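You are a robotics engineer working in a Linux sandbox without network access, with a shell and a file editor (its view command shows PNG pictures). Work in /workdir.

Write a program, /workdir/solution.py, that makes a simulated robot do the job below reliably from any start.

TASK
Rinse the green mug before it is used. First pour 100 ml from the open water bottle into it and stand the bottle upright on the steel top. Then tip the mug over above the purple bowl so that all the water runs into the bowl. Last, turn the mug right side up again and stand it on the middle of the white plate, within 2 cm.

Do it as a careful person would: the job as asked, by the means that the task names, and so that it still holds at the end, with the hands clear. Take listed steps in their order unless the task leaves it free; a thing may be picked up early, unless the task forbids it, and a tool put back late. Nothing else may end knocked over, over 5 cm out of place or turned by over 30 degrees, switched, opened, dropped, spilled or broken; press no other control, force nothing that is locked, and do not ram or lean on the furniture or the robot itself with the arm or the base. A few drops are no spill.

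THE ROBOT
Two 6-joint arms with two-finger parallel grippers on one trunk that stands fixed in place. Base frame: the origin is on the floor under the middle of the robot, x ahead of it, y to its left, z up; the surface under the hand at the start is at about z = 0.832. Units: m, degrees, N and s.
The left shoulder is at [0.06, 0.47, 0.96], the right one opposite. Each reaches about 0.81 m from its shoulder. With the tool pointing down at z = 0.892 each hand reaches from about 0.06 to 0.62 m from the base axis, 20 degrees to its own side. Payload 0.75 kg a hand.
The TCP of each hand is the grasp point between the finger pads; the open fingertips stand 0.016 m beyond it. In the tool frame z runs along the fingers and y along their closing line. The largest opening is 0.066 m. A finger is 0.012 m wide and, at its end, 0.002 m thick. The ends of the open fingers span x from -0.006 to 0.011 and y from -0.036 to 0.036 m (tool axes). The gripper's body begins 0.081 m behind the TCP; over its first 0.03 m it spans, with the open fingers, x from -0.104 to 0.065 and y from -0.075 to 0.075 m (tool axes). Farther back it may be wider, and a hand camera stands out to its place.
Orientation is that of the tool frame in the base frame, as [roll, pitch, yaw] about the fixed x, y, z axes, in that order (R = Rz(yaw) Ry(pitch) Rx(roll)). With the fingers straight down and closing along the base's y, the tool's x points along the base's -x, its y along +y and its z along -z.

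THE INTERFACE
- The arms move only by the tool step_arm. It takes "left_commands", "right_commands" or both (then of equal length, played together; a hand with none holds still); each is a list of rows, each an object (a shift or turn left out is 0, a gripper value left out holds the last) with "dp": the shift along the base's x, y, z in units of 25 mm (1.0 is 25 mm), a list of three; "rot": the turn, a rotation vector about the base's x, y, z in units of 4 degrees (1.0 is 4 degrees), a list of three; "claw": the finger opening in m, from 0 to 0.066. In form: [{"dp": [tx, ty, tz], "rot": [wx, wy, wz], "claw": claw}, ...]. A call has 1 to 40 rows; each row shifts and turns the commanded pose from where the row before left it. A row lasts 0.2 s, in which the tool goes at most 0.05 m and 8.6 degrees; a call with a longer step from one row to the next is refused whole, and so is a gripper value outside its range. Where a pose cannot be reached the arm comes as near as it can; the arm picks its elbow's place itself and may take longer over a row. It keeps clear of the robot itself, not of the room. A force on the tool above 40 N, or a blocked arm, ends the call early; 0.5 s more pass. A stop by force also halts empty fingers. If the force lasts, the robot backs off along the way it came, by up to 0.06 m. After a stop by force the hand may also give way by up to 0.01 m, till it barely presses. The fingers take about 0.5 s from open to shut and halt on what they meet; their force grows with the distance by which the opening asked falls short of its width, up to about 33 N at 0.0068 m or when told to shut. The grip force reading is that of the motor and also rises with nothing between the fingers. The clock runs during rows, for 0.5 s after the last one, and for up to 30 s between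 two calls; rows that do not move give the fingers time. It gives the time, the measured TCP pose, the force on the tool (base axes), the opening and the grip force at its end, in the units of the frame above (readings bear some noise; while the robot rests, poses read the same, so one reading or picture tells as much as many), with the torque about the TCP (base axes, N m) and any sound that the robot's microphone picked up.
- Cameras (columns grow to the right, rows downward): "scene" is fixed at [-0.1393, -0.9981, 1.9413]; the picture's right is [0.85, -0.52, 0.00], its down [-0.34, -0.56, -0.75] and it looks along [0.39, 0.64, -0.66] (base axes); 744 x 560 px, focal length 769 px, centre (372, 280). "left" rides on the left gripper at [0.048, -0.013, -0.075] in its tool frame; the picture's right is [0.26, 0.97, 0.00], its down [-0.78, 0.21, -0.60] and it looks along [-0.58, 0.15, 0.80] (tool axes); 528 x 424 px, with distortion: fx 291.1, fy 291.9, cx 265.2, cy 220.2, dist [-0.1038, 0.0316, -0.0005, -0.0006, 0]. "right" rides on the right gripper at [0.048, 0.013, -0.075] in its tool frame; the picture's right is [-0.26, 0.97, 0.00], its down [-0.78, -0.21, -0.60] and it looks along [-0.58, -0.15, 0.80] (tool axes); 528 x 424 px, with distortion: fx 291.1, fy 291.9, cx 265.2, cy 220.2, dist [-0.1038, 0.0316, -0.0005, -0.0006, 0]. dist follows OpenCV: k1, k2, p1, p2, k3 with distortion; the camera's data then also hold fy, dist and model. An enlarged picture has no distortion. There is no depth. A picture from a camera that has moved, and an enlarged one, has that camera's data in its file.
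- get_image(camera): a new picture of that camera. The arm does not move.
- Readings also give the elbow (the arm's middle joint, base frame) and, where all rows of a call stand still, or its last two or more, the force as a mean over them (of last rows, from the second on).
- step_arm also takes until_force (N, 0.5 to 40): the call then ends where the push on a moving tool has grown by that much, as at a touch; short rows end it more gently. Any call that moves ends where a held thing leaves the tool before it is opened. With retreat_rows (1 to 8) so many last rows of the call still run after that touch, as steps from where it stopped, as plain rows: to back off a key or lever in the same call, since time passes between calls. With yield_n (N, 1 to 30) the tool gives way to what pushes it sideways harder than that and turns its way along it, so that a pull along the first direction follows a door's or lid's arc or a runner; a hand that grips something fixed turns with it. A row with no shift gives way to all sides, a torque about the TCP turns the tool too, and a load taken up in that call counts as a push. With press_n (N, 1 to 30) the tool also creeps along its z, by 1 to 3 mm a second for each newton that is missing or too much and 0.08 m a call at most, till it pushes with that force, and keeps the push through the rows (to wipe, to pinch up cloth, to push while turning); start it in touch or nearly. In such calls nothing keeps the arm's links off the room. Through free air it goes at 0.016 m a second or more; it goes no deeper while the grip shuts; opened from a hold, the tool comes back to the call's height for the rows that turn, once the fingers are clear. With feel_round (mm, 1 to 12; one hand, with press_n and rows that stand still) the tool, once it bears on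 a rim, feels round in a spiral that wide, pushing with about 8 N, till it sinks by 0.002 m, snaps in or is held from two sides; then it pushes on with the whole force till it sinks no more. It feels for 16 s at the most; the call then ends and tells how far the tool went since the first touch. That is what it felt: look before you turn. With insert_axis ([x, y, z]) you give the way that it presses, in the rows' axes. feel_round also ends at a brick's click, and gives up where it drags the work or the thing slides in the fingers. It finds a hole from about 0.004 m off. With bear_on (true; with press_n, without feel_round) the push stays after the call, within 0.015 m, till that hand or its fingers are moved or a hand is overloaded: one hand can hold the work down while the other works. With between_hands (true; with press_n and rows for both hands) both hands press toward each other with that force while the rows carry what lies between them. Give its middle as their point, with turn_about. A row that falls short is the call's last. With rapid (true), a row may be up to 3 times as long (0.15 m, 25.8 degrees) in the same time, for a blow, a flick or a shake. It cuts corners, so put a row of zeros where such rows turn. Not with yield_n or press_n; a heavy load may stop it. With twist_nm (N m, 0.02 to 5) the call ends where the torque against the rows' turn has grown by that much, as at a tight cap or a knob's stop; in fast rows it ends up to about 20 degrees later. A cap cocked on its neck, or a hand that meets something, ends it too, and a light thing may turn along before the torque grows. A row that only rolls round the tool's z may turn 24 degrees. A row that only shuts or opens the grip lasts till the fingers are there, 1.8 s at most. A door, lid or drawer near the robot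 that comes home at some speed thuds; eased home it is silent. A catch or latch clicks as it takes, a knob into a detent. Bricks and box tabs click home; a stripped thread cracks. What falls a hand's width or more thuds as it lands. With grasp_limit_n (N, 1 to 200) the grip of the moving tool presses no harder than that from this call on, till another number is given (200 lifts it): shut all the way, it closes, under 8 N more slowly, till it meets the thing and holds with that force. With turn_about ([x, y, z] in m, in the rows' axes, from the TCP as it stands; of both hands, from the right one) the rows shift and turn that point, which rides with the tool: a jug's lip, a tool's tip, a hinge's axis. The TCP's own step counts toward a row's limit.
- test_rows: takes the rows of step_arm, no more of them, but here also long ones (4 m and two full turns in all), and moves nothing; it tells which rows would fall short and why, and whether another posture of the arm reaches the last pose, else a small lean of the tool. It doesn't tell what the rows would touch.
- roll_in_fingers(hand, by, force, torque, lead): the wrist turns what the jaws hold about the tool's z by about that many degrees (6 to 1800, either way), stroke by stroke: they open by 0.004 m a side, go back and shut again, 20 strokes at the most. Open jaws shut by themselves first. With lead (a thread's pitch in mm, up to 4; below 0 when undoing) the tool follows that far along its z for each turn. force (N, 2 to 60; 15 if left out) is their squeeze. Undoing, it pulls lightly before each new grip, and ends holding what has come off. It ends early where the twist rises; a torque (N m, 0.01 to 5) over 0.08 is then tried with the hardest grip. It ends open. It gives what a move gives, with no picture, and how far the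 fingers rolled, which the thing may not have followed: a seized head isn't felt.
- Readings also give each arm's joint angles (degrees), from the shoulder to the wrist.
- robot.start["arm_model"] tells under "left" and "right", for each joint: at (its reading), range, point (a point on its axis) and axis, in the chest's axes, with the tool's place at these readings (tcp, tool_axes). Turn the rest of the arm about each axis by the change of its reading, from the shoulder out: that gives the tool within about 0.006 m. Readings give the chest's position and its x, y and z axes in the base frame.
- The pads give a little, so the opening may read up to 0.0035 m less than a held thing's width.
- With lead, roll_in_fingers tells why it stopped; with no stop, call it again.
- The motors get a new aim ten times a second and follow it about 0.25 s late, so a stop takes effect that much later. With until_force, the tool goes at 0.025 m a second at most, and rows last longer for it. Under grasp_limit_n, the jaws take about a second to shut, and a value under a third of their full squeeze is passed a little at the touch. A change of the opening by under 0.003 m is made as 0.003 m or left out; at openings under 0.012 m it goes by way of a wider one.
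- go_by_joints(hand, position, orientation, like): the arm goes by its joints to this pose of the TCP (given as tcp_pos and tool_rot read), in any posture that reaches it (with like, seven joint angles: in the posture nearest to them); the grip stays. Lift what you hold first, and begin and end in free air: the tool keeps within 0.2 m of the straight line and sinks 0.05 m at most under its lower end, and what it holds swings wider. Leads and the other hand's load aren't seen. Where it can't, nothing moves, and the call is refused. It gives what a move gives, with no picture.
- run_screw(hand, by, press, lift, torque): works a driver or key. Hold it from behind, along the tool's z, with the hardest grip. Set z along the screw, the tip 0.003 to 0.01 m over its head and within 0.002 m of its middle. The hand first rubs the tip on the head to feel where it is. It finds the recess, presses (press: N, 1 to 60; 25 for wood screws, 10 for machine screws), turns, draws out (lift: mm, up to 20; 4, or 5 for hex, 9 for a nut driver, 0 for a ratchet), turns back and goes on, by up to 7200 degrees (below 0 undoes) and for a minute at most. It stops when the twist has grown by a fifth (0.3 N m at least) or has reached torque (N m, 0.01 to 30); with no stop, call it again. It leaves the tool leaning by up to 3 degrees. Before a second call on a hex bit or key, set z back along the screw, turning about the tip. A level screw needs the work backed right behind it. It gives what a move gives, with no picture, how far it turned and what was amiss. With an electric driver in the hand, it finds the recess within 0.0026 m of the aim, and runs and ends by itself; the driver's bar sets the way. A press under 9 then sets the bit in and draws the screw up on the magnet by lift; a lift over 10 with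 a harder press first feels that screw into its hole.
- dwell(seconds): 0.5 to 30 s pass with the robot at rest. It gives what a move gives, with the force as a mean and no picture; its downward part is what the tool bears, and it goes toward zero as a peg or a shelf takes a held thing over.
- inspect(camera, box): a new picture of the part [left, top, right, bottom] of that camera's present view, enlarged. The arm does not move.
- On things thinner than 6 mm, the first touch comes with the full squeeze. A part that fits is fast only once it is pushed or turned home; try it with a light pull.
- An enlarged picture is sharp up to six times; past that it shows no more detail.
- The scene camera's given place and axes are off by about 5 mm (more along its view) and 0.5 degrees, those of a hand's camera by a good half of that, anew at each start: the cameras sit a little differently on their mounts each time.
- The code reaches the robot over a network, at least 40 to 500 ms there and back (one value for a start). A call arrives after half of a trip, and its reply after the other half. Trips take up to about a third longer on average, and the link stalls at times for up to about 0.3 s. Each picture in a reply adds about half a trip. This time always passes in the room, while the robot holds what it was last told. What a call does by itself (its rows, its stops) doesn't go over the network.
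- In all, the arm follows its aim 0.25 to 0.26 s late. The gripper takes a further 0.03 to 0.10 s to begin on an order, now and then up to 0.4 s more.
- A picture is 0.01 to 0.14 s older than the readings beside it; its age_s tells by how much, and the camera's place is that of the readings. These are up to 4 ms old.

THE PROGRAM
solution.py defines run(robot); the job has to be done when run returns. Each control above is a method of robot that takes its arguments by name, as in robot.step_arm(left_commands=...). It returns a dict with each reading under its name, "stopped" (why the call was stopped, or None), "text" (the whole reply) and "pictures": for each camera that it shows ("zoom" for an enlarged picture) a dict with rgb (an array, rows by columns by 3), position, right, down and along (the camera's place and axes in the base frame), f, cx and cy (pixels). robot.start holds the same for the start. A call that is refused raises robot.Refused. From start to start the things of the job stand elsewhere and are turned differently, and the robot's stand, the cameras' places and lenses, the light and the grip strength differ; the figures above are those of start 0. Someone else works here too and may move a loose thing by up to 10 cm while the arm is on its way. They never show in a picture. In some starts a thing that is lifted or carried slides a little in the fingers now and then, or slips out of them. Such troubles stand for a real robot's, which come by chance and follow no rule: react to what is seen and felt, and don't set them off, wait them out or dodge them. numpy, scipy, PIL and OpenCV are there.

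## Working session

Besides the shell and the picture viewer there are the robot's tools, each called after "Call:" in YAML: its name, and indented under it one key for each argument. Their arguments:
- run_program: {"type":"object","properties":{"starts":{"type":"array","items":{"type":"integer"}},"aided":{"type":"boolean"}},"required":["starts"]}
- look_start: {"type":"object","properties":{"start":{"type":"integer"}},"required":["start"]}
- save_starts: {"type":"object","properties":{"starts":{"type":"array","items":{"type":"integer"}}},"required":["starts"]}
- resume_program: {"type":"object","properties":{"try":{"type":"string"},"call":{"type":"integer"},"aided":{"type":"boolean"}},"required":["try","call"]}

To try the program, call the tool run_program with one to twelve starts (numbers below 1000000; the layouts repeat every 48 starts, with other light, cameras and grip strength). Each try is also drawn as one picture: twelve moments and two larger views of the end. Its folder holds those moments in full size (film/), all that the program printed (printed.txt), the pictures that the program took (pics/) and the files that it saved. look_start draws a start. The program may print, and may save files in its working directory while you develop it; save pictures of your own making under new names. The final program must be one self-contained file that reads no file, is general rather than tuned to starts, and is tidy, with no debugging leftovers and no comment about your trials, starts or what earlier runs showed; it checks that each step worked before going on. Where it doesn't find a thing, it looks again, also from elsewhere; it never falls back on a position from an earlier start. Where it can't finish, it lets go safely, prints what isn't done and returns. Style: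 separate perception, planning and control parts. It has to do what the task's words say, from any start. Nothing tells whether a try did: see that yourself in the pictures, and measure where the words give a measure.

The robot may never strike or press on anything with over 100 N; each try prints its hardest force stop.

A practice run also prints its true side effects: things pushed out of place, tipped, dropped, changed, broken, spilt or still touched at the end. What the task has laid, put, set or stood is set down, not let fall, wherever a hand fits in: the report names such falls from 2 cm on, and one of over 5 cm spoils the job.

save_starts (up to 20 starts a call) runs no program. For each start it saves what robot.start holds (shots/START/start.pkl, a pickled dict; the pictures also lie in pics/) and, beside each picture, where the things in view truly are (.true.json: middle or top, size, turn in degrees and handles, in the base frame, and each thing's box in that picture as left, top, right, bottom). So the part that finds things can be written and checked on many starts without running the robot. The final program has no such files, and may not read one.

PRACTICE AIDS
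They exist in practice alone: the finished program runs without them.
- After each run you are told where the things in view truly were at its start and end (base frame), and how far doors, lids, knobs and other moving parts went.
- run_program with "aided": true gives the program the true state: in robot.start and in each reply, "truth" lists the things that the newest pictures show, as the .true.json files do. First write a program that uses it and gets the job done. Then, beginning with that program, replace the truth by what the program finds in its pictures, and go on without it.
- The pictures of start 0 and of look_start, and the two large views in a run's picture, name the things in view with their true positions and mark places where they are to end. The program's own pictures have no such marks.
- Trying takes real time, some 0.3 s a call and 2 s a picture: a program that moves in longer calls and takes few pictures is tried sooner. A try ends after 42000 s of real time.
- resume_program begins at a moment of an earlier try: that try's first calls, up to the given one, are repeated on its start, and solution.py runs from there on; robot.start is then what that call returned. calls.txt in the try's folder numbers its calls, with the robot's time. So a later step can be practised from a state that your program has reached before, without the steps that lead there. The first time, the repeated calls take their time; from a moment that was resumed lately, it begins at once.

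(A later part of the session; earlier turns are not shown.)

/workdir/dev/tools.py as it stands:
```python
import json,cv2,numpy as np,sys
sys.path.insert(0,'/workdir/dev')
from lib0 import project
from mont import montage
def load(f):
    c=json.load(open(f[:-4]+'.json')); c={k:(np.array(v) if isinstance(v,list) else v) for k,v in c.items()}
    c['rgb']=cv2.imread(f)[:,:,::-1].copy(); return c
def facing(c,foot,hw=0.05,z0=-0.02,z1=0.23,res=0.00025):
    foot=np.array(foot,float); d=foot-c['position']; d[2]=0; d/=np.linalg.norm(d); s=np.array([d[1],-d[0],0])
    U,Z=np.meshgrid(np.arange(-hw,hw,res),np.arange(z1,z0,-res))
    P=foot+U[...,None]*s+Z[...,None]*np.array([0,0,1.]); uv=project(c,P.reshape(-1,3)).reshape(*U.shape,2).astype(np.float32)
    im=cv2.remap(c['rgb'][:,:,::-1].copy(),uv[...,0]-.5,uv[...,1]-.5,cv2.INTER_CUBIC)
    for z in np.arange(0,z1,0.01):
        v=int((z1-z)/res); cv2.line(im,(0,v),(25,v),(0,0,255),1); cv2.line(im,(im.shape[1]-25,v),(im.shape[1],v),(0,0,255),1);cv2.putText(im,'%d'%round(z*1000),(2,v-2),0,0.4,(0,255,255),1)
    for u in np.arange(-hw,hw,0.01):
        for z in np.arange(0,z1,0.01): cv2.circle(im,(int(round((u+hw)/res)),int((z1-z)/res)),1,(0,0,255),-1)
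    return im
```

```bash
cd /workdir; cat src/e_find.py src/f_kin.py
```

```text
# ======================================================================================
# Perception: finding things
# ======================================================================================

def lattice(low, high, step):
    axes = [np.arange(a, b + 1e-9, c) for a, b, c in zip(low, high, np.broadcast_to(step, 3))]
    return np.stack(np.meshgrid(*axes, indexing="ij"), axis=-1).reshape(-1, 3)


def contrast_scores(view, contrasts, places, R, stride=1):
    """For each place, how well all of these contrasts show in the picture (1 at best)."""
    towards = (view.camera.p - places) @ R
    towards = unit(towards * [1, 1, 0] + 1e-9)
    frames = np.stack([towards, np.cross(UP, towards), np.broadcast_to(UP, towards.shape)], axis=1) @ R.T
    scores = []
    for contrast in contrasts:
        image = getattr(view, contrast.image)
        inner = view.project(places[:, None] + contrast.inner[::stride] @ frames)
        shown, outside = view.shows(inner), np.median(image[::4, ::4])
        if contrast.outer is not None:
            outer = view.project(places[:, None] + contrast.outer[::stride] @ frames)
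            shown, outside = shown & view.shows(outer), view.sample(image, outer)
        fall = (view.sample(image, inner) - outside) / contrast.strength
        merit = 0.9 * np.clip(fall, -1, 1) + 0.033 * np.clip(fall, -3, 3)
        scores.append(np.sum(merit * shown, axis=1) / np.maximum(shown.sum(axis=1), 0.7 * shown.shape[1]))
    return np.exp(np.mean(np.log(np.maximum(scores, 0.01)), axis=0))


def candidates(view, shape, places, R=np.eye(3), count=8, least=0.25):
    """The likeliest distinct poses of a thing among these places, best first."""
    uv = view.project(places + R[:, 2] * shape.height)
    margin = 0.3 * view.size * (shape.radius > 0.1)
    places = places[np.all((uv > -margin) & (uv < view.size + margin), axis=1)]
    if len(places) == 0:
        return []
    looks = shape.contrasts()
    places = np.concatenate([places[np.argsort(-contrast_scores(view, look, places, R, stride=3))[:1200]] for look in looks])
    scores, found = np.max([contrast_scores(view, look, places, R) for look in looks], axis=0), []
    while len(found) < count and scores.max() > least:
        best = places[np.argmax(scores)]
        found.append(Pose(R, best))
        found[-1].score = scores.max()  #DBG
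        scores = np.where(np.linalg.norm(places - best, axis=1) < 0.05, 0.0, scores)
    return found


def refine(view, shape, pose, shift, turn, with_handle=False, pivot=None):
    """Fit a thing's pose to its edges. `shift` and `turn` are the leeway along and about its axes."""
    pivot = pose(shape.height * UP) if pivot is None else pivot

    def pose_at(x):
        return pose.turned(pose.R @ x[3:], pivot).shifted(pose.R @ x[:3])

    def edges_at(x):
        trial = pose_at(x)
        return shape.edges(view, trial) + (shape.handle_edges(view, trial) if with_handle else [])

    scale = view.pixels_per_metre(pose(shape.height * UP))
    widest = np.clip(1.6 * shape.grid[0] * scale, 4.0, 60.0)
    sigma = [*np.broadcast_to(shift, 3), *(turn if np.ndim(turn) else (turn, turn, 6.0))]
    fit = fit_edges(view, edges_at, np.zeros(6), sigma, np.geomspace(widest, 3.0, 5), noise=max(0.6, 0.00025 * scale))
    return Fit(pose_at(fit.value), fit.support, fit.spread)


def at_height(view, shape, pose, z):
    """The pose slid along the line of sight until the thing's foot is at this height."""
    ray = pose(shape.height * UP) - view.camera.p
    return pose.shifted(ray * (z - pose.p[2]) / ray[2])


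FINGER_CORNERS = np.array([[0.0157, 0.0124, -0.015], [0.0094, 0.0002, 0.0148],     # outward of the pad's face
                           [-0.0007, 0.0, 0.0147], [-0.0074, 0.0, -0.020]])


def finger_hulls(width):
    """Points in the tool frame whose hulls cover what the two fingers hide."""
    outline = np.array([[0.0125, -0.002, 0.018], [-0.003, -0.002, 0.018], [0.0125, 0.004, 0.018], [0.029, 0.030, -0.05],
                        [0.021, -0.002, -0.03], [-0.016, -0.002, -0.05], [-0.016, 0.03, -0.05]])
    return [(outline + [0, width / 2, 0]) * [1, side, 1] for side in (-1, 1)]


def mount_error(view, width):
    """How far a hand's camera sits from its given place, judged by the fingers in its picture.

    `view` is in the tool frame.
    """
    def edges_at(error):
        edges = []
        for side in (-1, 1):
            corners = (FINGER_CORNERS + [0, width / 2, 0]) * [1, side, 1] - error
            for a, b, shares, outward in ((1, 0, np.linspace(0.12, 1, 16), [0, 0, 1]), (1, 2, np.linspace(0.2, 0.8, 5), [0, -side, 0]),
                                          (2, 3, np.linspace(0.1, 1, 16), [0, -side, 0])):
                line = corners[a] + shares[:, None] * (corners[b] - corners[a])
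                edges.append(Edge(line, line + 0.002 * np.array(outward), view.dark, 0.35))
        return edges

    fit = fit_edges(view, edges_at, np.zeros(3), [0.0025] * 3, (20, 12, 6, 3), noise=0.8)
    print("mount", fit.value * 1e3, fit.support)  #DBG
    return fit.value if fit.support > 0.5 else np.zeros(3)


def handle_yaw(view, mug):
    """The mug's pose turned so that its x lies along the handle, seen from above; or None."""
    turns = np.arange(0.0, 360.0, 2.0)
    line = Mug.handle[1:5]

    def greenness(side):
        points = np.stack([mug((line + [0, side, 0]) @ rot_z(turn).T) for turn in turns])
        uv = view.project(points)
        return np.where(view.shows(uv), np.clip(view.sample(view.green, uv) / 0.4, 0.0, 1.3), 0.0).mean(axis=1)

    scores = (greenness(-0.003) + greenness(0.003) - greenness(-0.012) - greenness(0.012)) / 2
    print("    handle score", scores.max().round(2))  #DBG
    return Pose(mug.R @ rot_z(turns[np.argmax(scores)]), mug.p) if scores.max() > 0.35 else None


def bottle_from_aside(view, expected, reach):
    """Where the bottle stands, by the bearing and the width of its ring in an undistorted picture
    taken from about the ring's height; or None."""
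    yellow = (view.yellow > np.median(view.yellow) + 0.4).astype(np.uint8)
    _, labels, stats, _ = cv2.connectedComponentsWithStats(cv2.morphologyEx(yellow, cv2.MORPH_OPEN, np.ones((3, 3))))
    ahead = azimuth_of(expected.p - view.camera.p)
    for label in 1 + np.argsort(-stats[1:, cv2.CC_STAT_AREA])[:6]:
        pixels = np.argwhere(labels == label)[:, ::-1] + 0.5
        rays = np.column_stack([(pixels - view.centre) / view.focal, np.ones(len(pixels))]) @ view.camera.R.T @ rot_z(ahead)
        right, left = np.percentile(np.degrees(np.arctan2(rays[:, 1], rays[:, 0])), [0.2, 99.8])
        distance = Bottle.ring_radius / np.sin(np.radians(max(left - right, 0.5) / 2))
        rise = np.median(rays[:, 2] / np.hypot(rays[:, 0], rays[:, 1])) * (distance - 0.8 * Bottle.ring_radius)
        guess = Pose(p=view.camera.p + distance * heading(ahead + (left + right) / 2) + rise * UP - Bottle.ring)
        if np.linalg.norm(guess.p - expected.p) < reach + 0.03:
            fit = refine(view, Bottle, guess, 0.01, 4.0)
            print("  aside", guess.p, fit.value(Bottle.ring) - Bottle.ring, round(fit.support, 2))  #DBG
            place = fit.value(Bottle.ring) - Bottle.ring
            if fit.support > 0.42 and np.linalg.norm(place - expected.p) < reach:
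                return Pose(p=place)
    return None


def levelled(pose, pivot):
    """The pose of a standing thing, its seeming tilt taken for an error in the hand's orientation."""
    upright = pose.turned(np.degrees(np.cross(pose.axis, UP)), pivot)
    return standing(upright.p, upright.yaw, upright.p[2])


def held_mug(view, tool, in_hand):
    """The mug's pose in the tool frame, allowing for it to have swung or slid between the pads; or None."""
    pinch, mug = tool([0.004, 0.0, -0.005]), tool @ in_hand
    fits = [refine(view, Mug, mug.turned(angle * tool.R[:, 1], pinch).shifted(-slide * mug.axis),
                   (0.003, 0.0012, 0.003), (1.0, 4.0, 2.0), with_handle=True, pivot=pinch)
            for slide in (0.0, 0.01) for angle in (0.0, -12.0, 12.0, -25.0, 25.0)]
    best = max(fits, key=lambda fit: fit.support - 0.006 * fit.value.gap(mug)[1])
    print("  held", [round(f.support, 2) for f in fits], round(best.support, 2), to_rotvec(mug.R.T @ best.value.R).round(1), (1e3 * (mug.inverse()(pinch) - best.value.inverse()(pinch))).round(1))  #DBG
    draw(view, Mug.edges(view, best.value) + Mug.handle_edges(view, best.value), "held")  #DBG
    return tool.inverse() @ best.value if best.support > 0.4 else None


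LABEL_HEIGHTS = np.arange(0.040, 0.122, 0.0005)


def label_pattern(view, bottle):
    """The level edges of the green print on a bottle at this pose, unrolled; a row for each height."""
    near = azimuth_of(bottle.inverse()(view.camera.p)) + np.linspace(-48.0, 48.0, 64)
    uv = view.project(bottle(np.stack([circle(Bottle.radius, height, near) for height in LABEL_HEIGHTS])))
    edges = np.gradient(cv2.GaussianBlur(view.sample(view.green, uv), (0, 0), 1.5), axis=0) * view.shows(uv)
    return np.tanh(edges / 0.03)


def label_drop(first, now):
    """How far the pattern `now` lies below the pattern `first`; or None if they do not match."""
    def correlation(a, b):
        return cv2.matchTemplate(np.pad(a, ((8, 90), (8, 8))).astype(np.float32), b.astype(np.float32), cv2.TM_CCORR)

    ones = np.ones_like(first)
    match = correlation(first, now) / np.sqrt(np.maximum(correlation(first ** 2, ones) * correlation(ones, now ** 2), 1.0))
    row = np.argmax(match.max(axis=1))
    print("  label", (row - 8) / 2, round(float(match.max()), 2), round(float(match[abs(np.arange(99) - row) > 6].max()), 2))  #DBG
    return (row - 8) * (LABEL_HEIGHTS[1] - LABEL_HEIGHTS[0]) if match.max() > 0.35 else None


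class WaterGauge:
    """Finds the water's edge on the mug's far wall, where a blue tint ends that a first picture lacks."""
    HEIGHTS = np.arange(-0.002, 0.075, 0.00025)

    def __init__(self, view, mug):
        far = azimuth_of(mug.inverse()(view.camera.p)) + np.linspace(140.0, 220.0, 60)
        self.wall = mug(np.stack([circle(Mug.inner_radius(height), height, far) for height in self.HEIGHTS]))
        self.first = self.tint(view)

    def tint(self, view):
        return view.sample(view.blue, view.project(self.wall))

    def millilitres(self, view):
        """What the mug holds, or None if no new edge shows."""
        profile = np.median(self.tint(view) - self.first, axis=1)
        means = np.convolve(profile, np.full(12, 1 / 12), "valid")          # over 3 mm
        below, above = means[:-20], means[20:]                              # 2 mm are left between
        best = int(np.argmax(below - above))
        step = below[best] - above[best]
        shares = np.clip((profile[best + 8:best + 24] - above[best]) / max(step, 1e-6), 0.0, 1.0)
        level = np.interp(best + 7.5 + shares.sum(), np.arange(len(profile)), self.HEIGHTS)
        self.step, self.level = step, level  #DBG
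        return Mug.millilitres(level) if step > 0.035 and level > Mug.floor_height - 0.002 else None


# ======================================================================================
# Planning: kinematics and clearance
# ======================================================================================

FINGERTIP = np.array([0.004, 0.0, 0.015])        # midway between the fingers' ends, in the tool frame


class Trouble(Exception):
    """A step did not work out."""


class Linkage:
    """Kinematics and rough body of one arm."""
    UPPER_ARM, FOREARM, HAND, ELBOW_OFFSET = 0.3059, 0.300, 0.1997, 11.31
    LOW = np.array([-175.0, -104.0, 2.0, -175.0, -105.0, -175.0])
    HIGH = np.array([175.0, 70.0, 178.0, 175.0, 126.0, 175.0])

    def __init__(self, side):
        self.sign = 1.0 if side == "right" else -1.0
        self.shoulder = np.array([0.06, -0.47 * self.sign, 0.96])
        self.camera = np.array([0.048, 0.013 * self.sign, -0.075])
        self.longest_lever = 0.58 if side == "right" else 0.605    # at which the shoulder raises bottle or mug
        self.hand_balls = np.array(                                # x, y, z, radius in the tool frame
            [[0.003, side * 0.034, 0.008, 0.008] for side in (-1, 1)]
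            + [[0.004, side * 0.040, -0.018, 0.013] for side in (-1, 1)]
            + [[0.000, side * 0.045, -0.055, 0.021] for side in (-1, 1)]
            + [[0.000, y, -0.100, 0.022] for y in (-0.056, -0.02, 0.02, 0.056)]
            + [[0.047, 0.013 * self.sign, -0.090, 0.022], [-0.082, 0.0, -0.112, 0.031], [-0.045, 0.0, -0.12, 0.02],
               [0.0, 0.0, -0.135, 0.036], [0.0, 0.0, -0.17, 0.036]])

    def chain(self, q):
        """Elbow, wrist and tool pose at these joint angles."""
        base = rot_z(self.sign * q[0])
        elbow = self.shoulder + base @ rot_y(q[1] + self.ELBOW_OFFSET)[:, 2] * self.UPPER_ARM
        forearm = base @ rot_y(q[1] + q[2])
        wrist = elbow + forearm[:, 2] * self.FOREARM
        R = forearm @ rot_z(self.sign * q[3]) @ rot_y(q[4]) @ rot_z(self.sign * q[5])
        return elbow, wrist, Pose(R, wrist + self.HAND * R[:, 2])

    def tool(self, q):
        return self.chain(q)[2]

    def postures(self, tool):
        """The two joint vectors that give this tool pose, whatever their limits; none if too far."""
        reach = tool.p - self.HAND * tool.axis - self.shoulder
        span, a, b = np.linalg.norm(reach), self.UPPER_ARM, self.FOREARM
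        if not 0.05 < span < a + b - 1e-4:
            return []
        azimuth = azimuth_of(reach)
        lean = np.degrees(np.arccos(reach[2] / span) - np.arccos((a * a + span * span - b * b) / (2 * a * span)))
        bend = 180.0 - np.degrees(np.arccos((a * a + b * b - span * span) / (2 * a * b)))
        M = (rot_z(azimuth) @ rot_y(lean + bend)).T @ tool.R
        return [np.array([self.sign * azimuth, lean - self.ELBOW_OFFSET, bend + self.ELBOW_OFFSET,
                          self.sign * azimuth_of(flip * M[:, 2]), flip * np.degrees(np.arccos(np.clip(M[2, 2], -1, 1))),
                          self.sign * azimuth_of(flip * M[2, :] * [-1, 1, 0])]) for flip in (1, -1)]

    def slack(self, q):
        """Degrees left to the nearest joint limit; 2.5 mm of unused reach count as one."""
        span = (self.UPPER_ARM + self.FOREARM) * np.cos(np.radians(q[2] - self.ELBOW_OFFSET) / 2)
        return min(np.min(q - self.LOW), np.min(self.HIGH - q), (0.603 - span) / 0.0025, 160.0 - q[2])

    def lever(self, q):
        """How far from the shoulder the weight of arm and load acts."""
        _, wrist, tool = self.chain(q)
        return level_distance(self.shoulder, wrist + 0.35 * (tool.p - wrist))

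    def track(self, start, tools):
        """Joint vectors that follow these tool poses from `start` on, or None where they can't."""
        path = [start]
        for tool in tools:
            options = [path[-1] + wrap(q - path[-1]) for q in self.postures(tool)]
            q = min(options, key=lambda q: np.abs(q - path[-1]).sum(), default=None)
            if q is None or self.slack(q) < min(0.0, self.slack(start)) - 0.5 or np.abs(q - path[-1]).max() > 40.0:
                return None
            path.append(q)
        return path[1:]

    def balls(self, q):
        """The arm as balls: rows of x, y, z, radius."""
        elbow, wrist, tool = self.chain(q)
        links = np.concatenate([np.linspace(self.shoulder, elbow, 5)[2:], np.linspace(elbow, wrist, 7)[1:]])
        return np.concatenate([np.column_stack([links, np.full(len(links), 0.04)]), placed(self.hand_balls, tool)])


def placed(balls, pose):
    return np.column_stack([pose(balls[:, :3]), balls[:, 3]])


def lathe(profile):
    """Balls that line a round thing, from rows of (radius, height)."""
    points = np.concatenate([circle(radius - 0.006, height, np.arange(0.0, 360.0, 45.0)) for radius, height in profile])
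    return np.column_stack([points, np.full(len(points), 0.007)])


BODIES = {Mug: lathe([(0.037, 0.007), (0.038, 0.05), (0.039, 0.088)]),
          Bottle: lathe([(0.032, 0.007), (0.032, 0.07), (0.032, 0.135), (0.023, 0.16), (0.015, 0.185), (0.015, 0.206)])}

POSTS = {Mug: [(0.0, 0.0, 0.039, 0.095), (0.06, 0.0, 0.018, 0.085)],      # upright cylinders: x, y, radius, height
         Bottle: [(0.0, 0.0, 0.032, 0.16), (0.0, 0.0, 0.02, 0.213)],
         Plate: [(x, y, 0.015, 0.025) for x, y, _ in circle(0.12, 0.0, np.arange(0.0, 360.0, 15.0))],
         Bowl: [(0.0, 0.0, 0.125, 0.095)], Lid: [(0.0, 0.0, 0.016, 0.013)]}


class Room:
    """What a moving arm has to keep clear of."""
    WALL_X = 0.875
    TAP = np.array([0.76, -0.72, 0.16, 1.19])                      # x, y, radius, z of its top

    def __init__(self, things, other_arm=None):
        self.things, self.other_arm = things, other_arm
        self.posts = np.array([self.TAP] + [[*pose([x, y, 0.0])[:2], radius, pose.p[2] + height] for shape, pose in things.items()
                                            for x, y, radius, height in POSTS[shape]])

    @property
    def front_x(self):
        """From here on the top is surely flat: far enough from the robot, or behind where things stand."""
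        return min([0.28] + [pose.p[0] - min(shape.radius, 0.11) + 0.03 for shape, pose in self.things.items()])

    def having(self, shape, pose):
        return Room({**self.things, shape: pose}, self.other_arm)

    def without(self, *shapes):
        return Room({shape: pose for shape, pose in self.things.items() if shape not in shapes}, self.other_arm)

    def vacancy(self, place):
        """Level distance from this place to the nearest thing's outline."""
        return min(level_distance(place, pose.p) - shape.radius for shape, pose in self.things.items())

    def clearance(self, balls, with_top=True):
        points, radii = balls[:, :3], balls[:, 3]
        aside = np.linalg.norm(points[:, None, :2] - self.posts[:, :2], axis=2) - self.posts[:, 2]
        above = points[:, None, 2] - self.posts[:, 3]
        outside = np.hypot(np.maximum(aside, 0), np.maximum(above, 0)) + np.minimum(np.maximum(aside, above), 0)
        gaps = [outside.min(axis=1), self.WALL_X - points[:, 0]]
        if with_top:
            gaps.append(points[:, 2] - TOP_Z)
        if self.other_arm is not None:
            apart = np.linalg.norm(points[:, None] - self.other_arm[:, :3], axis=2) - self.other_arm[:, 3]
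            gaps.append(apart.min(axis=1) - 0.02)
        return float(np.min(np.array(gaps) - radii))


def glide(*poses, step=0.02, turn=6.0):
    """Closely spaced poses along straight lines through these; the first is left out."""
    path = []
    for a, b in zip(poses, poses[1:]):
        distance, angle = a.gap(b)
        count = int(np.ceil(max(distance / step, angle / turn, 1e-6)))
        path += [a.toward(b, k / count) for k in range(1, count + 1)]
    return path


def joint_line(*postures, step=6.0):
    path = []
    for a, b in zip(postures, postures[1:]):
        path += list(np.linspace(a, b, int(np.abs(b - a).max() / step) + 2)[1:])
    return path


def free_route(linkage, room, start, goal, margin=0.04):
    """Postures between which an empty arm swings from `start` to `goal`, or None."""
    def raised(q, by):
        return q - [0.0, by, 0.3 * by, 0.0, 0.0, 0.0]

    gaps = [room.clearance(linkage.balls(q)) for q in (start, goal)]
    needed = min(margin, min(gaps) - 0.005)
    detours = [[raised(start, by), raised(goal, by), goal] for by in (12.0, 25.0, 40.0)]
    for route in [[goal], *detours] if gaps[0] > 0.015 else [*detours, [goal]]:
        if all(linkage.slack(q) > -0.5 + min(0.0, linkage.slack(start)) and room.clearance(linkage.balls(q)) > needed
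               for q in joint_line(start, *route)):
            return route
    return None


def pointing(azimuth, pitch, camera_above):
    """Tool orientation with the fingers towards `azimuth`, `pitch` below level, closing level."""
    return rot_z(azimuth) @ rot_y(90.0 + pitch) @ rot_z(180.0 if camera_above else 0.0)


def gazing(linkage, target, azimuth, elevation, distance, above_fingers=0.0):
    """Tool pose whose camera sees `target` between the fingertips, or some degrees above them."""
    R = pointing(azimuth, elevation - 26.0 + above_fingers, camera_above=True)
    sight = R @ rot_y(above_fingers) @ unit(FINGERTIP - linkage.camera)
    return Pose(R, target - distance * sight - R @ linkage.camera)
```

```bash
cd /workdir; cat src/h_arm.py src/i_work.py src/k_pour.py
```

```text
# ======================================================================================
# Control: arms and cameras
# ======================================================================================

class Blocked(Trouble):
    """A move was stopped by a force or a lost hold."""


class Lost(Trouble):
    """A thing is not, or no longer, where it was expected."""


class Arm:
    """One arm. Its joints are soft and stick, so commands are made to lead the wanted pose."""
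    MOST_LEAD = np.array([2.0, 3.8, 2.5, 3.0, 3.0, 3.0])           # degrees, joint by joint
    OPEN = 0.066

    def __init__(self, robot, side):
        self.robot, self.side, self.linkage = robot, side, Linkage(side)
        self.lost_load = False
        self.read(robot.start)
        self.command, self.lead, self.direction = self.pose, np.zeros(6), np.zeros(6)
        self.home, self.camera = self.joints, Camera(robot, self)

    def read(self, reply):
        reading = {key[len(self.side) + 1:]: value for key, value in reply.items() if key.startswith(self.side)}
        self.pose = Pose(Rotation.from_euler("xyz", reading["tool_rot"], degrees=True).as_matrix(), reading["tcp_pos"])
        self.width, self.force = reading["width"], np.array(reading["ft_force"])
        self.joints = self.nearest_posture(self.pose, np.delete(reading["joint angles"], 2))
        self.stopped, self.time = reply.get("stopped"), reply["time_s"]
        self.lost_load |= "left the tool" in (self.stopped or "")

    def nearest_posture(self, tool, near):
        options = [near + wrap(q - near) for q in self.linkage.postures(tool)]
        return next((q for q in options if np.abs(q - near).max() < 8.0), near)

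    def balls(self):
        return self.linkage.balls(self.joints)

    def stiction(self, q):
        """Degrees that each joint trails its command by, in the direction it last moved."""
        return np.array([0.15, 2.3 * max(self.linkage.lever(q), 0.25), 0.4, 0.2, 0.2, 0.2]) * self.direction

    def note_stop(self):
        """After a stop the robot's command is the measured pose, and the shoulder sags against its friction."""
        self.command, self.lead, self.direction = self.pose, np.zeros(6), np.eye(6)[1]

    def rest(self, seconds):
        self.read(self.robot.dwell(seconds=seconds))

    def send(self, commands, **options):
        """Play commanded tool poses, one to a row."""
        for first in range(0, len(commands), 40):
            batch = commands[first:first + 40]
            rows = [{"dp": ((b.p - a.p) / 0.025).tolist(), "rot": (to_rotvec(b.R @ a.R.T) / 4.0).tolist()}
                    for a, b in zip([self.command] + batch, batch)]
            self.read(self.robot.step_arm(**{self.side + "_commands": rows}, **options))
            if self.stopped:
                self.note_stop()
                return
            self.command = batch[-1]
        self.lead = self.nearest_posture(self.command, self.joints + self.lead) - self.joints

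    def follow(self, tools, **options):
        """Lead the tool through these closely spaced poses."""
        path = self.linkage.track(self.joints, tools)
        if path is None:
            raise Trouble(f"the {self.side} arm cannot follow its path")
        commands, before = [self.command], self.joints
        sag = np.clip(self.lead, -self.MOST_LEAD, self.MOST_LEAD) - self.stiction(before)
        for q in joint_line(self.joints, *path, step=10.0):
            moving = np.abs(q - before) > 0.06
            self.direction, before = np.where(moving, np.sign(q - before), self.direction), np.where(moving, q, before)
            commands.append(self.linkage.tool(q + sag + self.stiction(q)))
        self.send(glide(*commands, step=0.045, turn=8.0), **options)
        if self.stopped and "until_force" not in options:
            raise Blocked(f"the {self.side} arm was stopped: {self.stopped}")

    def move(self, *tools, step=0.02, turn=6.0):
        self.follow(glide(self.pose, *tools, step=step, turn=turn))

    def retreat(self, tools):
        """Go through these poses for as far as the joints allow."""
        path = glide(self.pose, *tools, step=0.012)
        while path and self.linkage.track(self.joints, path) is None:
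            path.pop()
        if path:
            self.follow(path)

    def settle(self, tool, within=0.002, tries=4):
        """Work off what the joints' friction has left of the way to this pose."""
        for _ in range(tries):
            distance, angle = self.pose.gap(tool)
            if distance < within and angle < 1.5:
                break
            self.move(tool, step=0.01)
        print("    settled", self.side, np.round((self.pose.p - tool.p) * 1e3, 1), round(self.pose.gap(tool)[1], 1), _, "lead", self.lead.round(1))  #DBG

    def swing(self, route):
        """Go by the joints through these postures; a leg that is refused is gone in halves."""
        for goal in route:
            tool, start = self.linkage.tool(goal), self.joints
            try:
                self.read(self.robot.go_by_joints(hand=self.side, position=tool.p.tolist(), orientation=euler_of(tool.R),
                                                  like=np.insert(goal, 2, 0.0).tolist()))
            except self.robot.Refused as refusal:
                print("    refused", refusal)  #DBG
                if np.abs(goal - start).max() < 15.0:
                    raise Trouble(f"the {self.side} arm cannot swing there: {refusal}") from refusal
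                self.swing([(start + goal) / 2, goal])
                continue
            self.direction = np.sign(np.round(goal - start))
            self.command, self.lead = tool, goal - self.joints
            if self.stopped:
                self.note_stop()
                raise Blocked(f"the {self.side} arm was stopped: {self.stopped}")

    def grip(self, width, force=200.0):
        self.read(self.robot.step_arm(**{self.side + "_commands": [{"claw": width}, {}, {}]}, grasp_limit_n=force))
        self.lost_load = False

    def lower_to_touch(self, goal):
        """Lower the tool until it is held up, which should be at about this pose. Tells whether it was.

        The force reading includes the joints' friction, so it is compared with that of the first,
        free part of the way down."""
        def sink(depth):
            self.move(Pose(goal.R, [*goal.p[:2], self.pose.p[2] - depth]), step=0.005)
            trace.append("%.0f/%.1f" % ((self.pose.p[2] - goal.p[2]) * 1e3, self.force[2]))  #DBG

        trace = []  #DBG
        top = self.pose.p[2]
        for _ in range(5):
            if self.pose.p[2] > top - 0.007:
                sink(0.008)
        free = [self.force[2]]
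        for _ in range(30):
            sink(0.004)
            height, push = self.pose.p[2] - goal.p[2], self.force[2] - np.median(free)
            if push > np.interp(height, [0.0, 0.025], [3.0, 6.0]):
                print("    touch", self.side, round((top - goal.p[2]) * 1e3), *trace, "end", ((self.pose.p - goal.p) * 1e3).round(1))  #DBG
                return True
            if height < -0.045:
                break
            free.append(self.force[2])
        print("    touch none", *trace)  #DBG
        return False


class Camera:
    """The scene camera, or the camera on an arm's hand."""

    def __init__(self, robot, arm=None):
        self.robot, self.arm, self.name = robot, arm, arm.side if arm else "scene"
        self.first = View(robot.start["pictures"][self.name], arm.pose.inverse() if arm else Pose())
        self.mount_error = mount_error(self.first, arm.width) if arm else None

    def view(self, picture):
        if self.arm is None:
            return View(picture)
        tool = self.arm.pose
        return View(picture, Pose(p=tool.R @ self.mount_error), [tool(hull) for hull in finger_hulls(self.arm.width)])

    def look(self):
        return self.view(self.robot.get_image(camera=self.name)["pictures"][self.name])

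    def look_closely(self, centre, radius):
        """An enlarged picture of the ball with this centre and radius."""
        local = self.arm.pose.inverse()(centre) if self.arm else centre
        size = self.first.size
        half = np.clip(radius * self.first.pixels_per_metre(local), size[1] / 12, size[1] / 2) * size / size[1]
        middle = np.clip(self.first.project(local), half, size - half)
        box = np.concatenate([middle - half, middle + half]).round().astype(int).tolist()
        return self.view(self.robot.inspect(camera=self.name, box=box)["pictures"]["zoom"])

    def sight(self, shape, places, R=np.eye(3)):
        """The thing's pose as this camera sees it among these places, or None.

        The scene camera is too far off to tell heights; it takes that of the places."""
        leeway = (0.02, 4.0) if self.arm else (0.02, 0.7)
        view = self.look()
        guesses = [(refine(view, shape, guess, *leeway).support * (shape.radius > 0.03) - 0.1 * min(rank, 2), guess)
                   for rank, guess in enumerate(candidates(view, shape, places, R))]
        for merit, guess in sorted(guesses, key=lambda pair: -pair[0])[:3]:
            close = self.look_closely(guess(0.9 * shape.height * UP), shape.view_radius)
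            fit = refine(close, shape, guess, *leeway)
            print("  sight", self.name, shape.name, [g is guess for _, g in guesses].index(True), round(guess.score, 2), round(merit, 2), "fit", fit.value.p, round(fit.value.tilt, 1), round(fit.support, 2), (fit.spread[:3].max() * 1e3).round(1))  #DBG
            draw(close, shape.edges(close, fit.value), shape.name)  #DBG
            if fit.support > shape.least_support:
                return fit.value if self.arm else at_height(close, shape, fit.value, guess.p[2])
        return None

    def sight_near(self, shape, pose, reach):
        """Look for a thing around this pose; a hand's camera may also see it too high or too low."""
        spread = np.array([reach, reach, 0.03 if self.arm else 0.0])
        return self.sight(shape, pose.p + lattice(-spread, spread, shape.grid), pose.R)


# ======================================================================================
# Control: the workplace
# ======================================================================================

class Workplace:
    """The arms, the scene camera, and where the things were last seen."""
    AREA = ([0.17, -0.58, TOP_Z], [0.88, 0.55, TOP_Z])
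    LOOKOUTS = {Mug: (("left", 0.34, 0.27), ("left", 0.40, 0.05), ("left", 0.55, 0.25), ("right", 0.50, -0.10)),
                Plate: (("right", 0.42, -0.03), ("left", 0.42, 0.05)),
                Bowl: (("left", 0.62, 0.22), ("left", 0.60, 0.05), ("right", 0.62, -0.05)),
                Bottle: (("right", 0.36, -0.30), ("right", 0.40, -0.15), ("right", 0.40, -0.42))}

    def __init__(self, robot):
        self.left, self.right = Arm(robot, "left"), Arm(robot, "right")
        self.scene = Camera(robot)
        self.things = {}
        self.watched = None                      # the thing that the right hand's camera is set on

    def room(self, arm):
        return Room(dict(self.things), (self.right if arm is self.left else self.left).balls())

    def go_to(self, arm, posture):
        route = free_route(arm.linkage, self.room(arm), arm.joints, posture)
        if route is None:
            raise Trouble(f"the {arm.side} arm has no free way")
        if arm is self.right:
            self.watched = None
        arm.swing(route)

    def go_home(self, arm):
        if np.abs(arm.joints - arm.home).max() > 3.0:
            self.go_to(arm, arm.home)

    def survey(self, needed):
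        """Find the things that are still needed; the others only have to be kept clear of."""
        for shape in (Bottle, Mug, Plate, Bowl):
            if shape in needed:
                self.find(shape)
            else:
                self.refresh(shape)
        self.find_lid()

    def find(self, shape):
        """Search with the scene camera, then with the hands' cameras from high above."""
        places = lattice(*self.AREA, shape.grid)
        pose = self.scene.sight(shape, places)
        for side, x, y in self.LOOKOUTS[shape]:
            if pose is None:
                pose = self.look_out(getattr(self, side), shape, np.array([x, y, TOP_Z]), places)
        if pose is None:
            raise Trouble(f"the {shape.name} was not found")
        self.things[shape] = standing(pose.p)

    def look_out(self, arm, shape, target, places):
        try:
            self.go_to(arm, first_good(lookout_options(arm.linkage, self.room(arm), target), "look around"))
        except Trouble:
            return None
        pose = arm.camera.sight(shape, np.concatenate([places + rise * UP for rise in (-0.018, 0.0, 0.018)]))
        pose = levelled(pose, arm.pose.p) if pose else self.scene.sight(shape, places)
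        self.go_home(arm)
        return pose

    def find_lid(self):
        """The bottle's lid only has to be kept clear of; it may be missing or hidden."""
        view, places = self.scene.look(), lattice(*self.AREA, Lid.grid)
        ring = view.project(self.things[Bottle](Bottle.ring))
        found = candidates(view, Lid, places[np.linalg.norm(view.project(places) - ring, axis=1) > 22.0], least=0.55)
        if found:
            self.things[Lid] = found[0]

    def refresh(self, *shapes):
        """Note where these things are now, as far as the scene camera sees them."""
        for shape in shapes:
            known = self.things[shape]
            seen = self.scene.sight_near(shape, known, 0.13)
            if seen:
                self.things[shape] = standing(seen.p, known.yaw, known.p[2])

    def watch(self, shape):
        """Bring the right hand's camera to where it sees this thing and what is held over it."""
        try:
            options = witness_options(self.right.linkage, self.room(self.right), self.things[shape]((shape.height + 0.04) * UP))
            self.go_to(self.right, first_good(options, f"look at the {shape.name}"))
        except Trouble as trouble:
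            print(f"The right hand cannot help: {trouble}")
            return False
        self.watched = shape
        return True

    def cameras_on(self, shape):
        """Cameras that may see this thing, the handiest first."""
        if self.watched is shape:
            yield self.right.camera
        yield self.scene
        if self.watch(shape):
            yield self.right.camera
            yield self.scene

    def mug_from(self, shape, mug):
        """Where the mug, which is at about this pose, lies from the middle of that thing's foot.

        One camera has to see both, so that its errors cancel."""
        for camera in self.cameras_on(shape):
            known = self.things[shape]
            seen = camera.sight_near(shape, known, 0.15)
            seen_mug = seen and camera.sight_near(Mug, Pose(seen.R @ mug.R, mug.p), 0.08)
            if seen and camera is self.scene:
                seen = self.things[shape] = standing(seen.p)
            if seen_mug:
                return seen.inverse()(seen_mug.p)
        raise Lost(f"the mug and the {shape.name} do not show together")


# ======================================================================================
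# Control: pouring
# ======================================================================================

class Pouring:
    """The right hand tilts the bottle while the left hand's camera watches its mouth and the water."""
    TARGET, ENOUGH, FIRST_POUR = 100.0, 97.0, 90.0                # ml
    DRY_TILT = 45.0                              # nothing runs out up to here

    def __init__(self, work, hand, millilitres):
        self.work, self.hand, self.arm, self.camera = work, hand, hand.arm, work.left.camera
        self.millilitres = millilitres
        self.aim = work.things[Mug]              # the mug's place as the right arm reads it
        self.mug = self.camera.sight_near(Mug, Pose(p=self.aim.p), 0.06)
        if self.mug is None:
            raise Lost("the mug is not where it was")
        self.plan = first_good(pour_options(hand.linkage, hand.room(), [self.arm.pose], self.arm.joints), "pour")[1]
        self.tilt, self.gauge = 0.0, None

    def run(self):
        self.lead_up()
        tilt, rate = self.DRY_TILT + 4.0, None
        for _ in range(12):
            tilt, rate = self.top_up(tilt, rate) if rate else self.pour(tilt)
            if self.millilitres >= self.ENOUGH:
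                return
            if rate is None or self.has_slid():
                self.take_aim()
        raise Trouble("the water does not run")

    def has_slid(self):
        return self.hand.measure_hold() > 0.006

    def tool_at(self, tilt):
        lip_height = np.interp(tilt, POUR_TILTS, self.plan.lip_heights)
        return pour_pose(self.aim, self.plan.ahead, tilt, lip_height) @ self.hand.in_hand.inverse()

    def look(self):
        """A picture of the mug and the bottle's mouth, if the mug still stands where it did."""
        view = self.camera.look_closely(self.mug(0.105 * UP), 0.068)
        fit = refine(view, Mug, self.mug, 0.003, 0.3)
        if fit.support < 0.45 or fit.value.gap(self.mug)[0] > 0.004:
            raise Lost("the mug was moved")
        return view

    def expected_bottle(self):
        """The bottle's pose as the left camera should see it."""
        return self.mug @ Pose(p=-self.aim.p) @ self.arm.pose @ self.hand.in_hand

    def aim_by(self, bottle):
        """Correct the aim by where the left camera sees the bottle. Gives the size of the correction."""
        miss = self.mug.R.T @ (bottle(Bottle.ring) - self.expected_bottle()(Bottle.ring))
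        print("  aim", round(self.tilt, 1), miss * 1e3)  #DBG
        self.aim = self.aim.shifted(-miss)
        return np.linalg.norm(miss)

    def lead_up(self):
        """Bring the bottle, tilted but not running, to where its mouth is seen over the mug."""
        self.hand.carry(self.tool_at(0.0), step=0.015)
        self.look()
        self.hand.measure_hold()
        self.hand.carry(*map(self.tool_at, (10.0, 20.0, 30.0, 40.0, self.DRY_TILT)), step=0.015, turn=4.0)
        self.tilt = self.DRY_TILT
        self.take_aim()
        self.hand.trail += [self.tool_at(tilt) @ self.hand.in_hand for tilt in POUR_TILTS[POUR_TILTS > self.DRY_TILT]]
        self.gauge = WaterGauge(self.look(), self.mug)

    def take_aim(self):
        """Search for the bottle's mouth while nothing runs, and bring it to its place."""
        self.hand.measure_hold()
        self.hand.check_seat(0.02 if self.millilitres < 60.0 else 0.033)
        for _ in range(4):
            self.arm.settle(self.tool_at(self.tilt), within=0.004)
            bottle = self.camera.sight_near(Bottle, self.expected_bottle(), 0.06)
            if bottle is None:
                raise Lost("the bottle's mouth does not show")
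            if self.aim_by(bottle) < 0.005:
                break

    def tilt_to(self, tilt):
        self.tilt = tilt
        self.arm.move(self.tool_at(tilt), step=0.02, turn=8.0)
        self.hand.check_hold()

    def pour(self, tilt):
        """Tilt on as long as the flow is too thin, and stop it just short of the target.

        Gives the last tilt and the flow at that tilt; no flow if the bottle slid in the fingers."""
        readings, rate, slid = [], 0.0, False
        caution = np.interp(self.millilitres, [20.0, 70.0], [1.0, 0.4])
        try:
            while tilt < POUR_TILTS[-1]:
                before = self.arm.time
                self.tilt_to(tilt)
                view = self.look()
                fit = refine(view, Bottle, self.expected_bottle(), 0.004, 3.0)
                slid = (fit.support < 0.55 or self.aim_by(fit.value) > 0.005) and self.has_slid()
                if slid:
                    break
                held = self.gauge.millilitres(view)
                print("  pour", self.arm.time, round(tilt, 1), held and round(held, 1), round(self.gauge.step, 3), round(fit.support, 2), round(rate, 1))  #DBG
                if held is None and not readings:
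                    tilt += caution * np.interp(tilt, [70.0, 82.0], [2.5, 1.3])
                    continue
                if held is None:
                    break
                readings = (readings or [(before - 1.0, self.millilitres)]) + [(self.arm.time, held)]
                rate, held = trend(readings)
                cycle = self.arm.time - before
                if held + rate * 1.1 * cycle >= self.FIRST_POUR:
                    break
                if rate < np.clip((self.TARGET - held) / 5.0, 3.0, 8.0):
                    tilt += np.interp(tilt, [70.0, 85.0], [1.4, 0.6])
        finally:
            self.tilt_to(max(self.tilt - 14.0, self.DRY_TILT))
        self.measure()
        return (tilt - 3.0, None) if slid else (tilt, max(rate, 2.0))

    def top_up(self, tilt, rate):
        """Let the water run for as long as the missing amount takes."""
        before, resting = self.millilitres, self.tool_at(self.tilt)
        seconds = min((self.TARGET - before) / rate, 5.0)
        running = self.tool_at(min(tilt, POUR_TILTS[-1]))
        self.arm.follow(glide(self.arm.pose, running, turn=4.0) + [running] * int(seconds / 0.2) + glide(running, resting, turn=8.0))
        self.measure()
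        flow = (self.millilitres - before) / seconds
        return (tilt + 1.0, rate) if flow < 0.6 * rate else (tilt, flow)

    def measure(self):
        """Read the gauge once the water is calm."""
        self.arm.rest(2.5)
        self.millilitres = self.gauge.millilitres(self.look()) or self.millilitres
        print("@@ measured", round(self.millilitres, 1), round(self.gauge.step, 3), round(self.gauge.level * 1e3, 2))  #DBG


def trend(readings, span=3.5):
    """Slope and last value of a line through the newest of these (time, value) readings."""
    times, values = np.array(readings).T
    newest = np.arange(len(times)) >= min(np.searchsorted(times, times[-1] - span), len(times) - 3)
    slope, last = np.polyfit(times[newest] - times[-1], values[newest], 1)
    return max(float(slope), 0.0), float(last)
```

```bash
cd /workdir; cat dev/dbg.py dev/res.py dev/p12.py dev/build.py dev/ed.py; ls runs | tail -30
```

```text
np.set_printoptions(precision=4,suppress=True,linewidth=200)
_N=[0]
def draw(view,edges,tag):
    im=np.ascontiguousarray(view.rgb[:,:,::-1].astype(np.uint8))
    im[view.free<.5]//=2
    for e in edges:
        ok=np.broadcast_to(e.in_sight,len(e.points))
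        for u,k in zip(view.project(e.points),ok):
            if k and np.abs(u).max()<3000: cv2.circle(im,(int(u[0]*8-4),int(u[1]*8-4)),6,(0,0,255),-1,cv2.LINE_AA,3)
    _N[0]+=1; cv2.imwrite('d%03d_%s.jpg'%(_N[0],tag),im)
def truth_of(robot,*names,camera='scene'):
    T={t['name'].split()[-1]:t for t in robot.get_image(camera=camera).get('truth',[])}
    for n in names: print('   TRUTH',{k:v for k,v in T.get(n,{}).items() if k not in('box',)})
    return T
import builtins
_log=open('log.txt','w')
def print(*a):
    s=' '.join(map(str,a)); _log.write(s+'\n'); _log.flush()
    if s.startswith('@@') or not s.startswith((' ','mount')): builtins.print(s)

def brief(t): return t and (t['centre'],t.get('tilt'))

def end_offset(view,pose):
    out=[]
    for e in Mug.handle_edges(view,pose):
        uv,n,o,w,seen=edge_offsets(view,e,14); out+=[np.median(o)/view.pixels_per_metre(e.points[0])*1e3,w.mean()]
    return np.round(out,1)
def track(hand,tag):
    if 'truth' not in hand.arm.robot.start or hand.in_hand is None: return
    t=truth_of(hand.arm.robot,camera=hand.arm.side).get(hand.shape.name)
    if t is None: return print('    track',tag,'unseen')
    P=hand.arm.pose@hand.in_hand; c=P([0.019,0,0.0475] if hand.shape is Mug else [0,0,0.1065])
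    print('    track',hand.shape.name,tag,round(hand.arm.time),'err',((np.array(t['centre'])-c)*1e3).round(0),'tilt',t.get('tilt',0),round(P.tilt),'z',t['centre'][2],'w',hand.arm.width)
def tip_error(hand,bowl):
    T=truth_of(hand.arm.robot,camera='left'); T.update(truth_of(hand.arm.robot))
    if 'mug' not in T or 'bowl' not in T: return ''
    c=(hand.arm.pose@hand.in_hand)([0.019,0,0.0475]); e=(np.array(T['mug']['centre'])-T['bowl']['centre'])-(c-bowl([0,0,.0475]))
    return 'err rad/tan/z',(e@rot_z(bearing(hand.linkage,bowl.p))*1e3).round().tolist(),T['mug'].get('tilt'),'lever',round(hand.linkage.lever(hand.arm.joints),3)
class Resumed:
    def __init__(s,robot):
        s._r=robot; s.start=dict(robot.dwell(seconds=0.5)); s.start['pictures']={}
        for c in('scene','left','right'):
            r=robot.get_image(camera=c); s.start['pictures'][c]=r['pictures'][c]
            if 'truth' in r: s.start['truth']=r['truth']
    def __getattr__(s,k): return getattr(s._r,k)
CASES=[(55.,0.046)]*3+[(47.,0.052)]*2+[(40.,0.057)]*2
def run(robot):
    global handle_grasp
    robot=Resumed(robot); job=Job(robot); w=job.work; h=job.mug; arm=h.arm
    w.things.update({Bowl:standing([.7,.17])}); w.survey((Bottle,Mug,Plate)); w.things[Mug]=standing(w.things[Mug].p,159,.841)
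    def tilt(save=False):
        r=robot.inspect(camera='scene',box=[int(x) for x in np.concatenate([w.scene.first.project(arm.pose.p)+d for d in([-62,-46],[62,46])])])
        if save: cv2.imwrite('s%03d.jpg'%arm.time,r['pictures']['zoom']['rgb'][:,:,::-1])
        t=[t for t in r['truth'] if t['name'].endswith('mug')][0]
        c=(arm.pose.inverse()(t['centre'])*1e3).round().astype(int)
        o.append('%d(%d,%d)'%(t.get('tilt') or 0,c[0],c[2])); return t.get('tilt') or 0
    del robot.start['truth']
    h.grip=lambda seen: setattr(h,'in_hand',arm.pose.inverse()@seen)
    for pitch,up in CASES:
        def handle_grasp(p):
            R = pointing(180.0, p, camera_above=True)
            return Pose(R, [0.040, 0.0, up+.0054*np.cos(np.radians(p))] - R @ [0.0094,0,0.015])
        tr=try_path(h.linkage,h.room().without(Mug),handle_approach(h.linkage,w.things[Mug],pitch))
        h.take(tr.postures[0],pitch); o=[]
        arm.grip(.024); p0=arm.pose.shifted(-.006*heading(159.)); arm.move(p0,step=.002); arm.grip(0.); tilt(True); p0=arm.pose
        for k in range(4):
            if k: arm.grip(.024); arm.move(p0.shifted(-.002*heading(159.)),step=.002); arm.grip(0.)
            arm.move(arm.pose.shifted(.12*UP),step=.012); t=tilt(True)
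            arm.move(p0.shifted(-.004*UP),step=.008); arm.settle(p0,.003,2)
            if t>14: break
        print('@@',pitch,up,*o)
        h.let_go(); w.refresh(Mug)
import sys,glob
final='--final' in sys.argv; extra=[a for a in sys.argv[1:] if a!='--final']
text=''.join(open(f).read() for f in sorted(glob.glob('/workdir/src/*.py')))
if final: text=''.join(l for l in text.splitlines(True) if '#DBG' not in l)
else: text+='\n\n'+open('/workdir/dev/dbg.py').read()
for f in extra: text+='\n\n'+open(f).read()
open('/workdir/solution.py','w').write(text); compile(text,'solution.py','exec'); print(len(text.splitlines()),'lines')
def sub(p,old,new):
    p='/workdir/src/'+p+'.py'; s=open(p).read(); assert s.count(old)==1,(p,s.count(old),old[:60]); open(p,'w').write(s.replace(old,new))
def between(p,a,b,new):
    p='/workdir/src/'+p+'.py'; s=open(p).read(); i=s.index(a); j=s.index(b,i) if b else len(s); open(p,'w').write(s[:i]+new+s[j:])
035_start2
036_start11
036_start13
036_start15
037_start15
038_start11
038_start13
039_start11
040_start11
041_start13
042_start13
043_start14
043_start3
044_start14
044_start3
045_start15
045_start16
045_start17
045_start18
046_start15
047_start15
048_start15
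049_start15
050_start15
051_start18
052_start15
053_start18
054_start15
055_start15
056_start16
```

```bash
cd /workdir; cat dev/t3.py dev/base.py dev/pours.sh; cat dev/summ.py | head -50
```

```text
exec(open('/workdir/dev/base.py').read())
import builtins
L=Linkage('left');R=Linkage('right'); log=[]
def fg(o,w):
    n=[0]
    def cnt():
        for x in o: n[0]+=1; yield x
    best=(-1,None)
    for x in cnt():
        best=max(best,x,key=lambda p:p[0])
        if best[0]>=.95: break
    log.append('%s %.2f/%d'%(w,best[0],n[0])); return best[1]
def things_of(s):
    r,T=shot(s); th={Mug:standing(np.array(T['mug']['centre'])+[0,.019,0],-90),Bowl:standing(T['bowl']['centre']),Plate:standing(T['plate']['centre']),Bottle:standing(T['bottle']['centre'])}
    if 'lid' in T: th[Lid]=standing(T['lid']['centre'])
    return th
if __name__=='__main__':
  for s in eval(sys.argv[1]):
    t=time.time(); th=things_of(s); HOME=np.array([60.1,24.5,33,0,123,60.1]); room=Room(th,R.balls(HOME)); log.clear()
    g=fg(filling_options(L,R,room),'place')
    if g is None: print(s,log); continue
    mv=fg(mug_move_options(L,room,th[Mug],g),'move'); th[Mug]=g; room=Room(th,R.balls(HOME))
    w=fg(watch_options(L,room),'watch'); b=fg(bottle_options(R,Room(th,L.balls(w))),'bot'); p=fg(pour_options(R,Room(th,L.balls(w))),'pour'); ri=fg(rinse_options(L,room,g),'rinse')
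    print(s,g.p,round(level_distance(g.p,R.shoulder),2),round(level_distance(g.p,th[Plate].p)-.172,3),mv and mv[1:],b and round(b[1]),ri and ri[1],*[l for l in log if float(l.split()[1].split('/')[0])<.95],'%.0fs'%(time.time()-t))
import sys,pickle,json,glob,time,os; sys.path.insert(0,'/workdir/dev')
for f in sorted(glob.glob('/workdir/src/*.py')): exec(compile(open(f).read(),f,'exec'))
from tools import load,montage,facing
np.set_printoptions(precision=3,suppress=True,linewidth=200)
def shot(s):
    r=pickle.load(open(f'/workdir/shots/{s}/start.pkl','rb')); T={}
    for c in('scene','left','right'):
        for t in json.load(open(f'/workdir/shots/{s}/pics/000_{c}.true.json'))['things']: T[t['name'].split()[-1]]=t
    return r,T
for d in "$@"; do echo -n "$(basename $d): "; grep -h "^  pour\|measured" $d/log.txt | awk '/measured/{printf " =>%s", $3; next} $4!="None"{printf " %.1f|%s|%.0f", $2-t0,$3,$4; next} {t0=$2}'; echo; done
import json,pickle,sys,os
import numpy as np
names=set()
for s in range(60):
    T={}
    for c in('scene','left','right'):
        for th in json.load(open(f'shots/{s}/pics/000_{c}.true.json'))['things']:
            T[th['name']]=th; names.add((th['name'],str(th.get('size'))))
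    d=pickle.load(open(f'shots/{s}/start.pkl','rb'))
    g=lambda n:('%5.2f,%5.2f'%tuple(T[n].get('centre',T[n].get('top'))[:2]) if n in T else '     -     ')
    print('%2d'%s,'bot',g('sparkling water bottle'),'mug',g('mug'),T['mug']['yaw'],T['mug']['foot_top_z'][0],'bowl',g('purple mixing bowl'),'pl',g('dinner plate'),'lid',g('lid'),'top',g('steel draining top'),'R %.2f,%.2f'%tuple(d['right_tcp_pos'][:2]),np.round(d['pictures']['scene']['position'],1),int(d['pictures']['scene']['f']))
for n in sorted(names): print(n)
```

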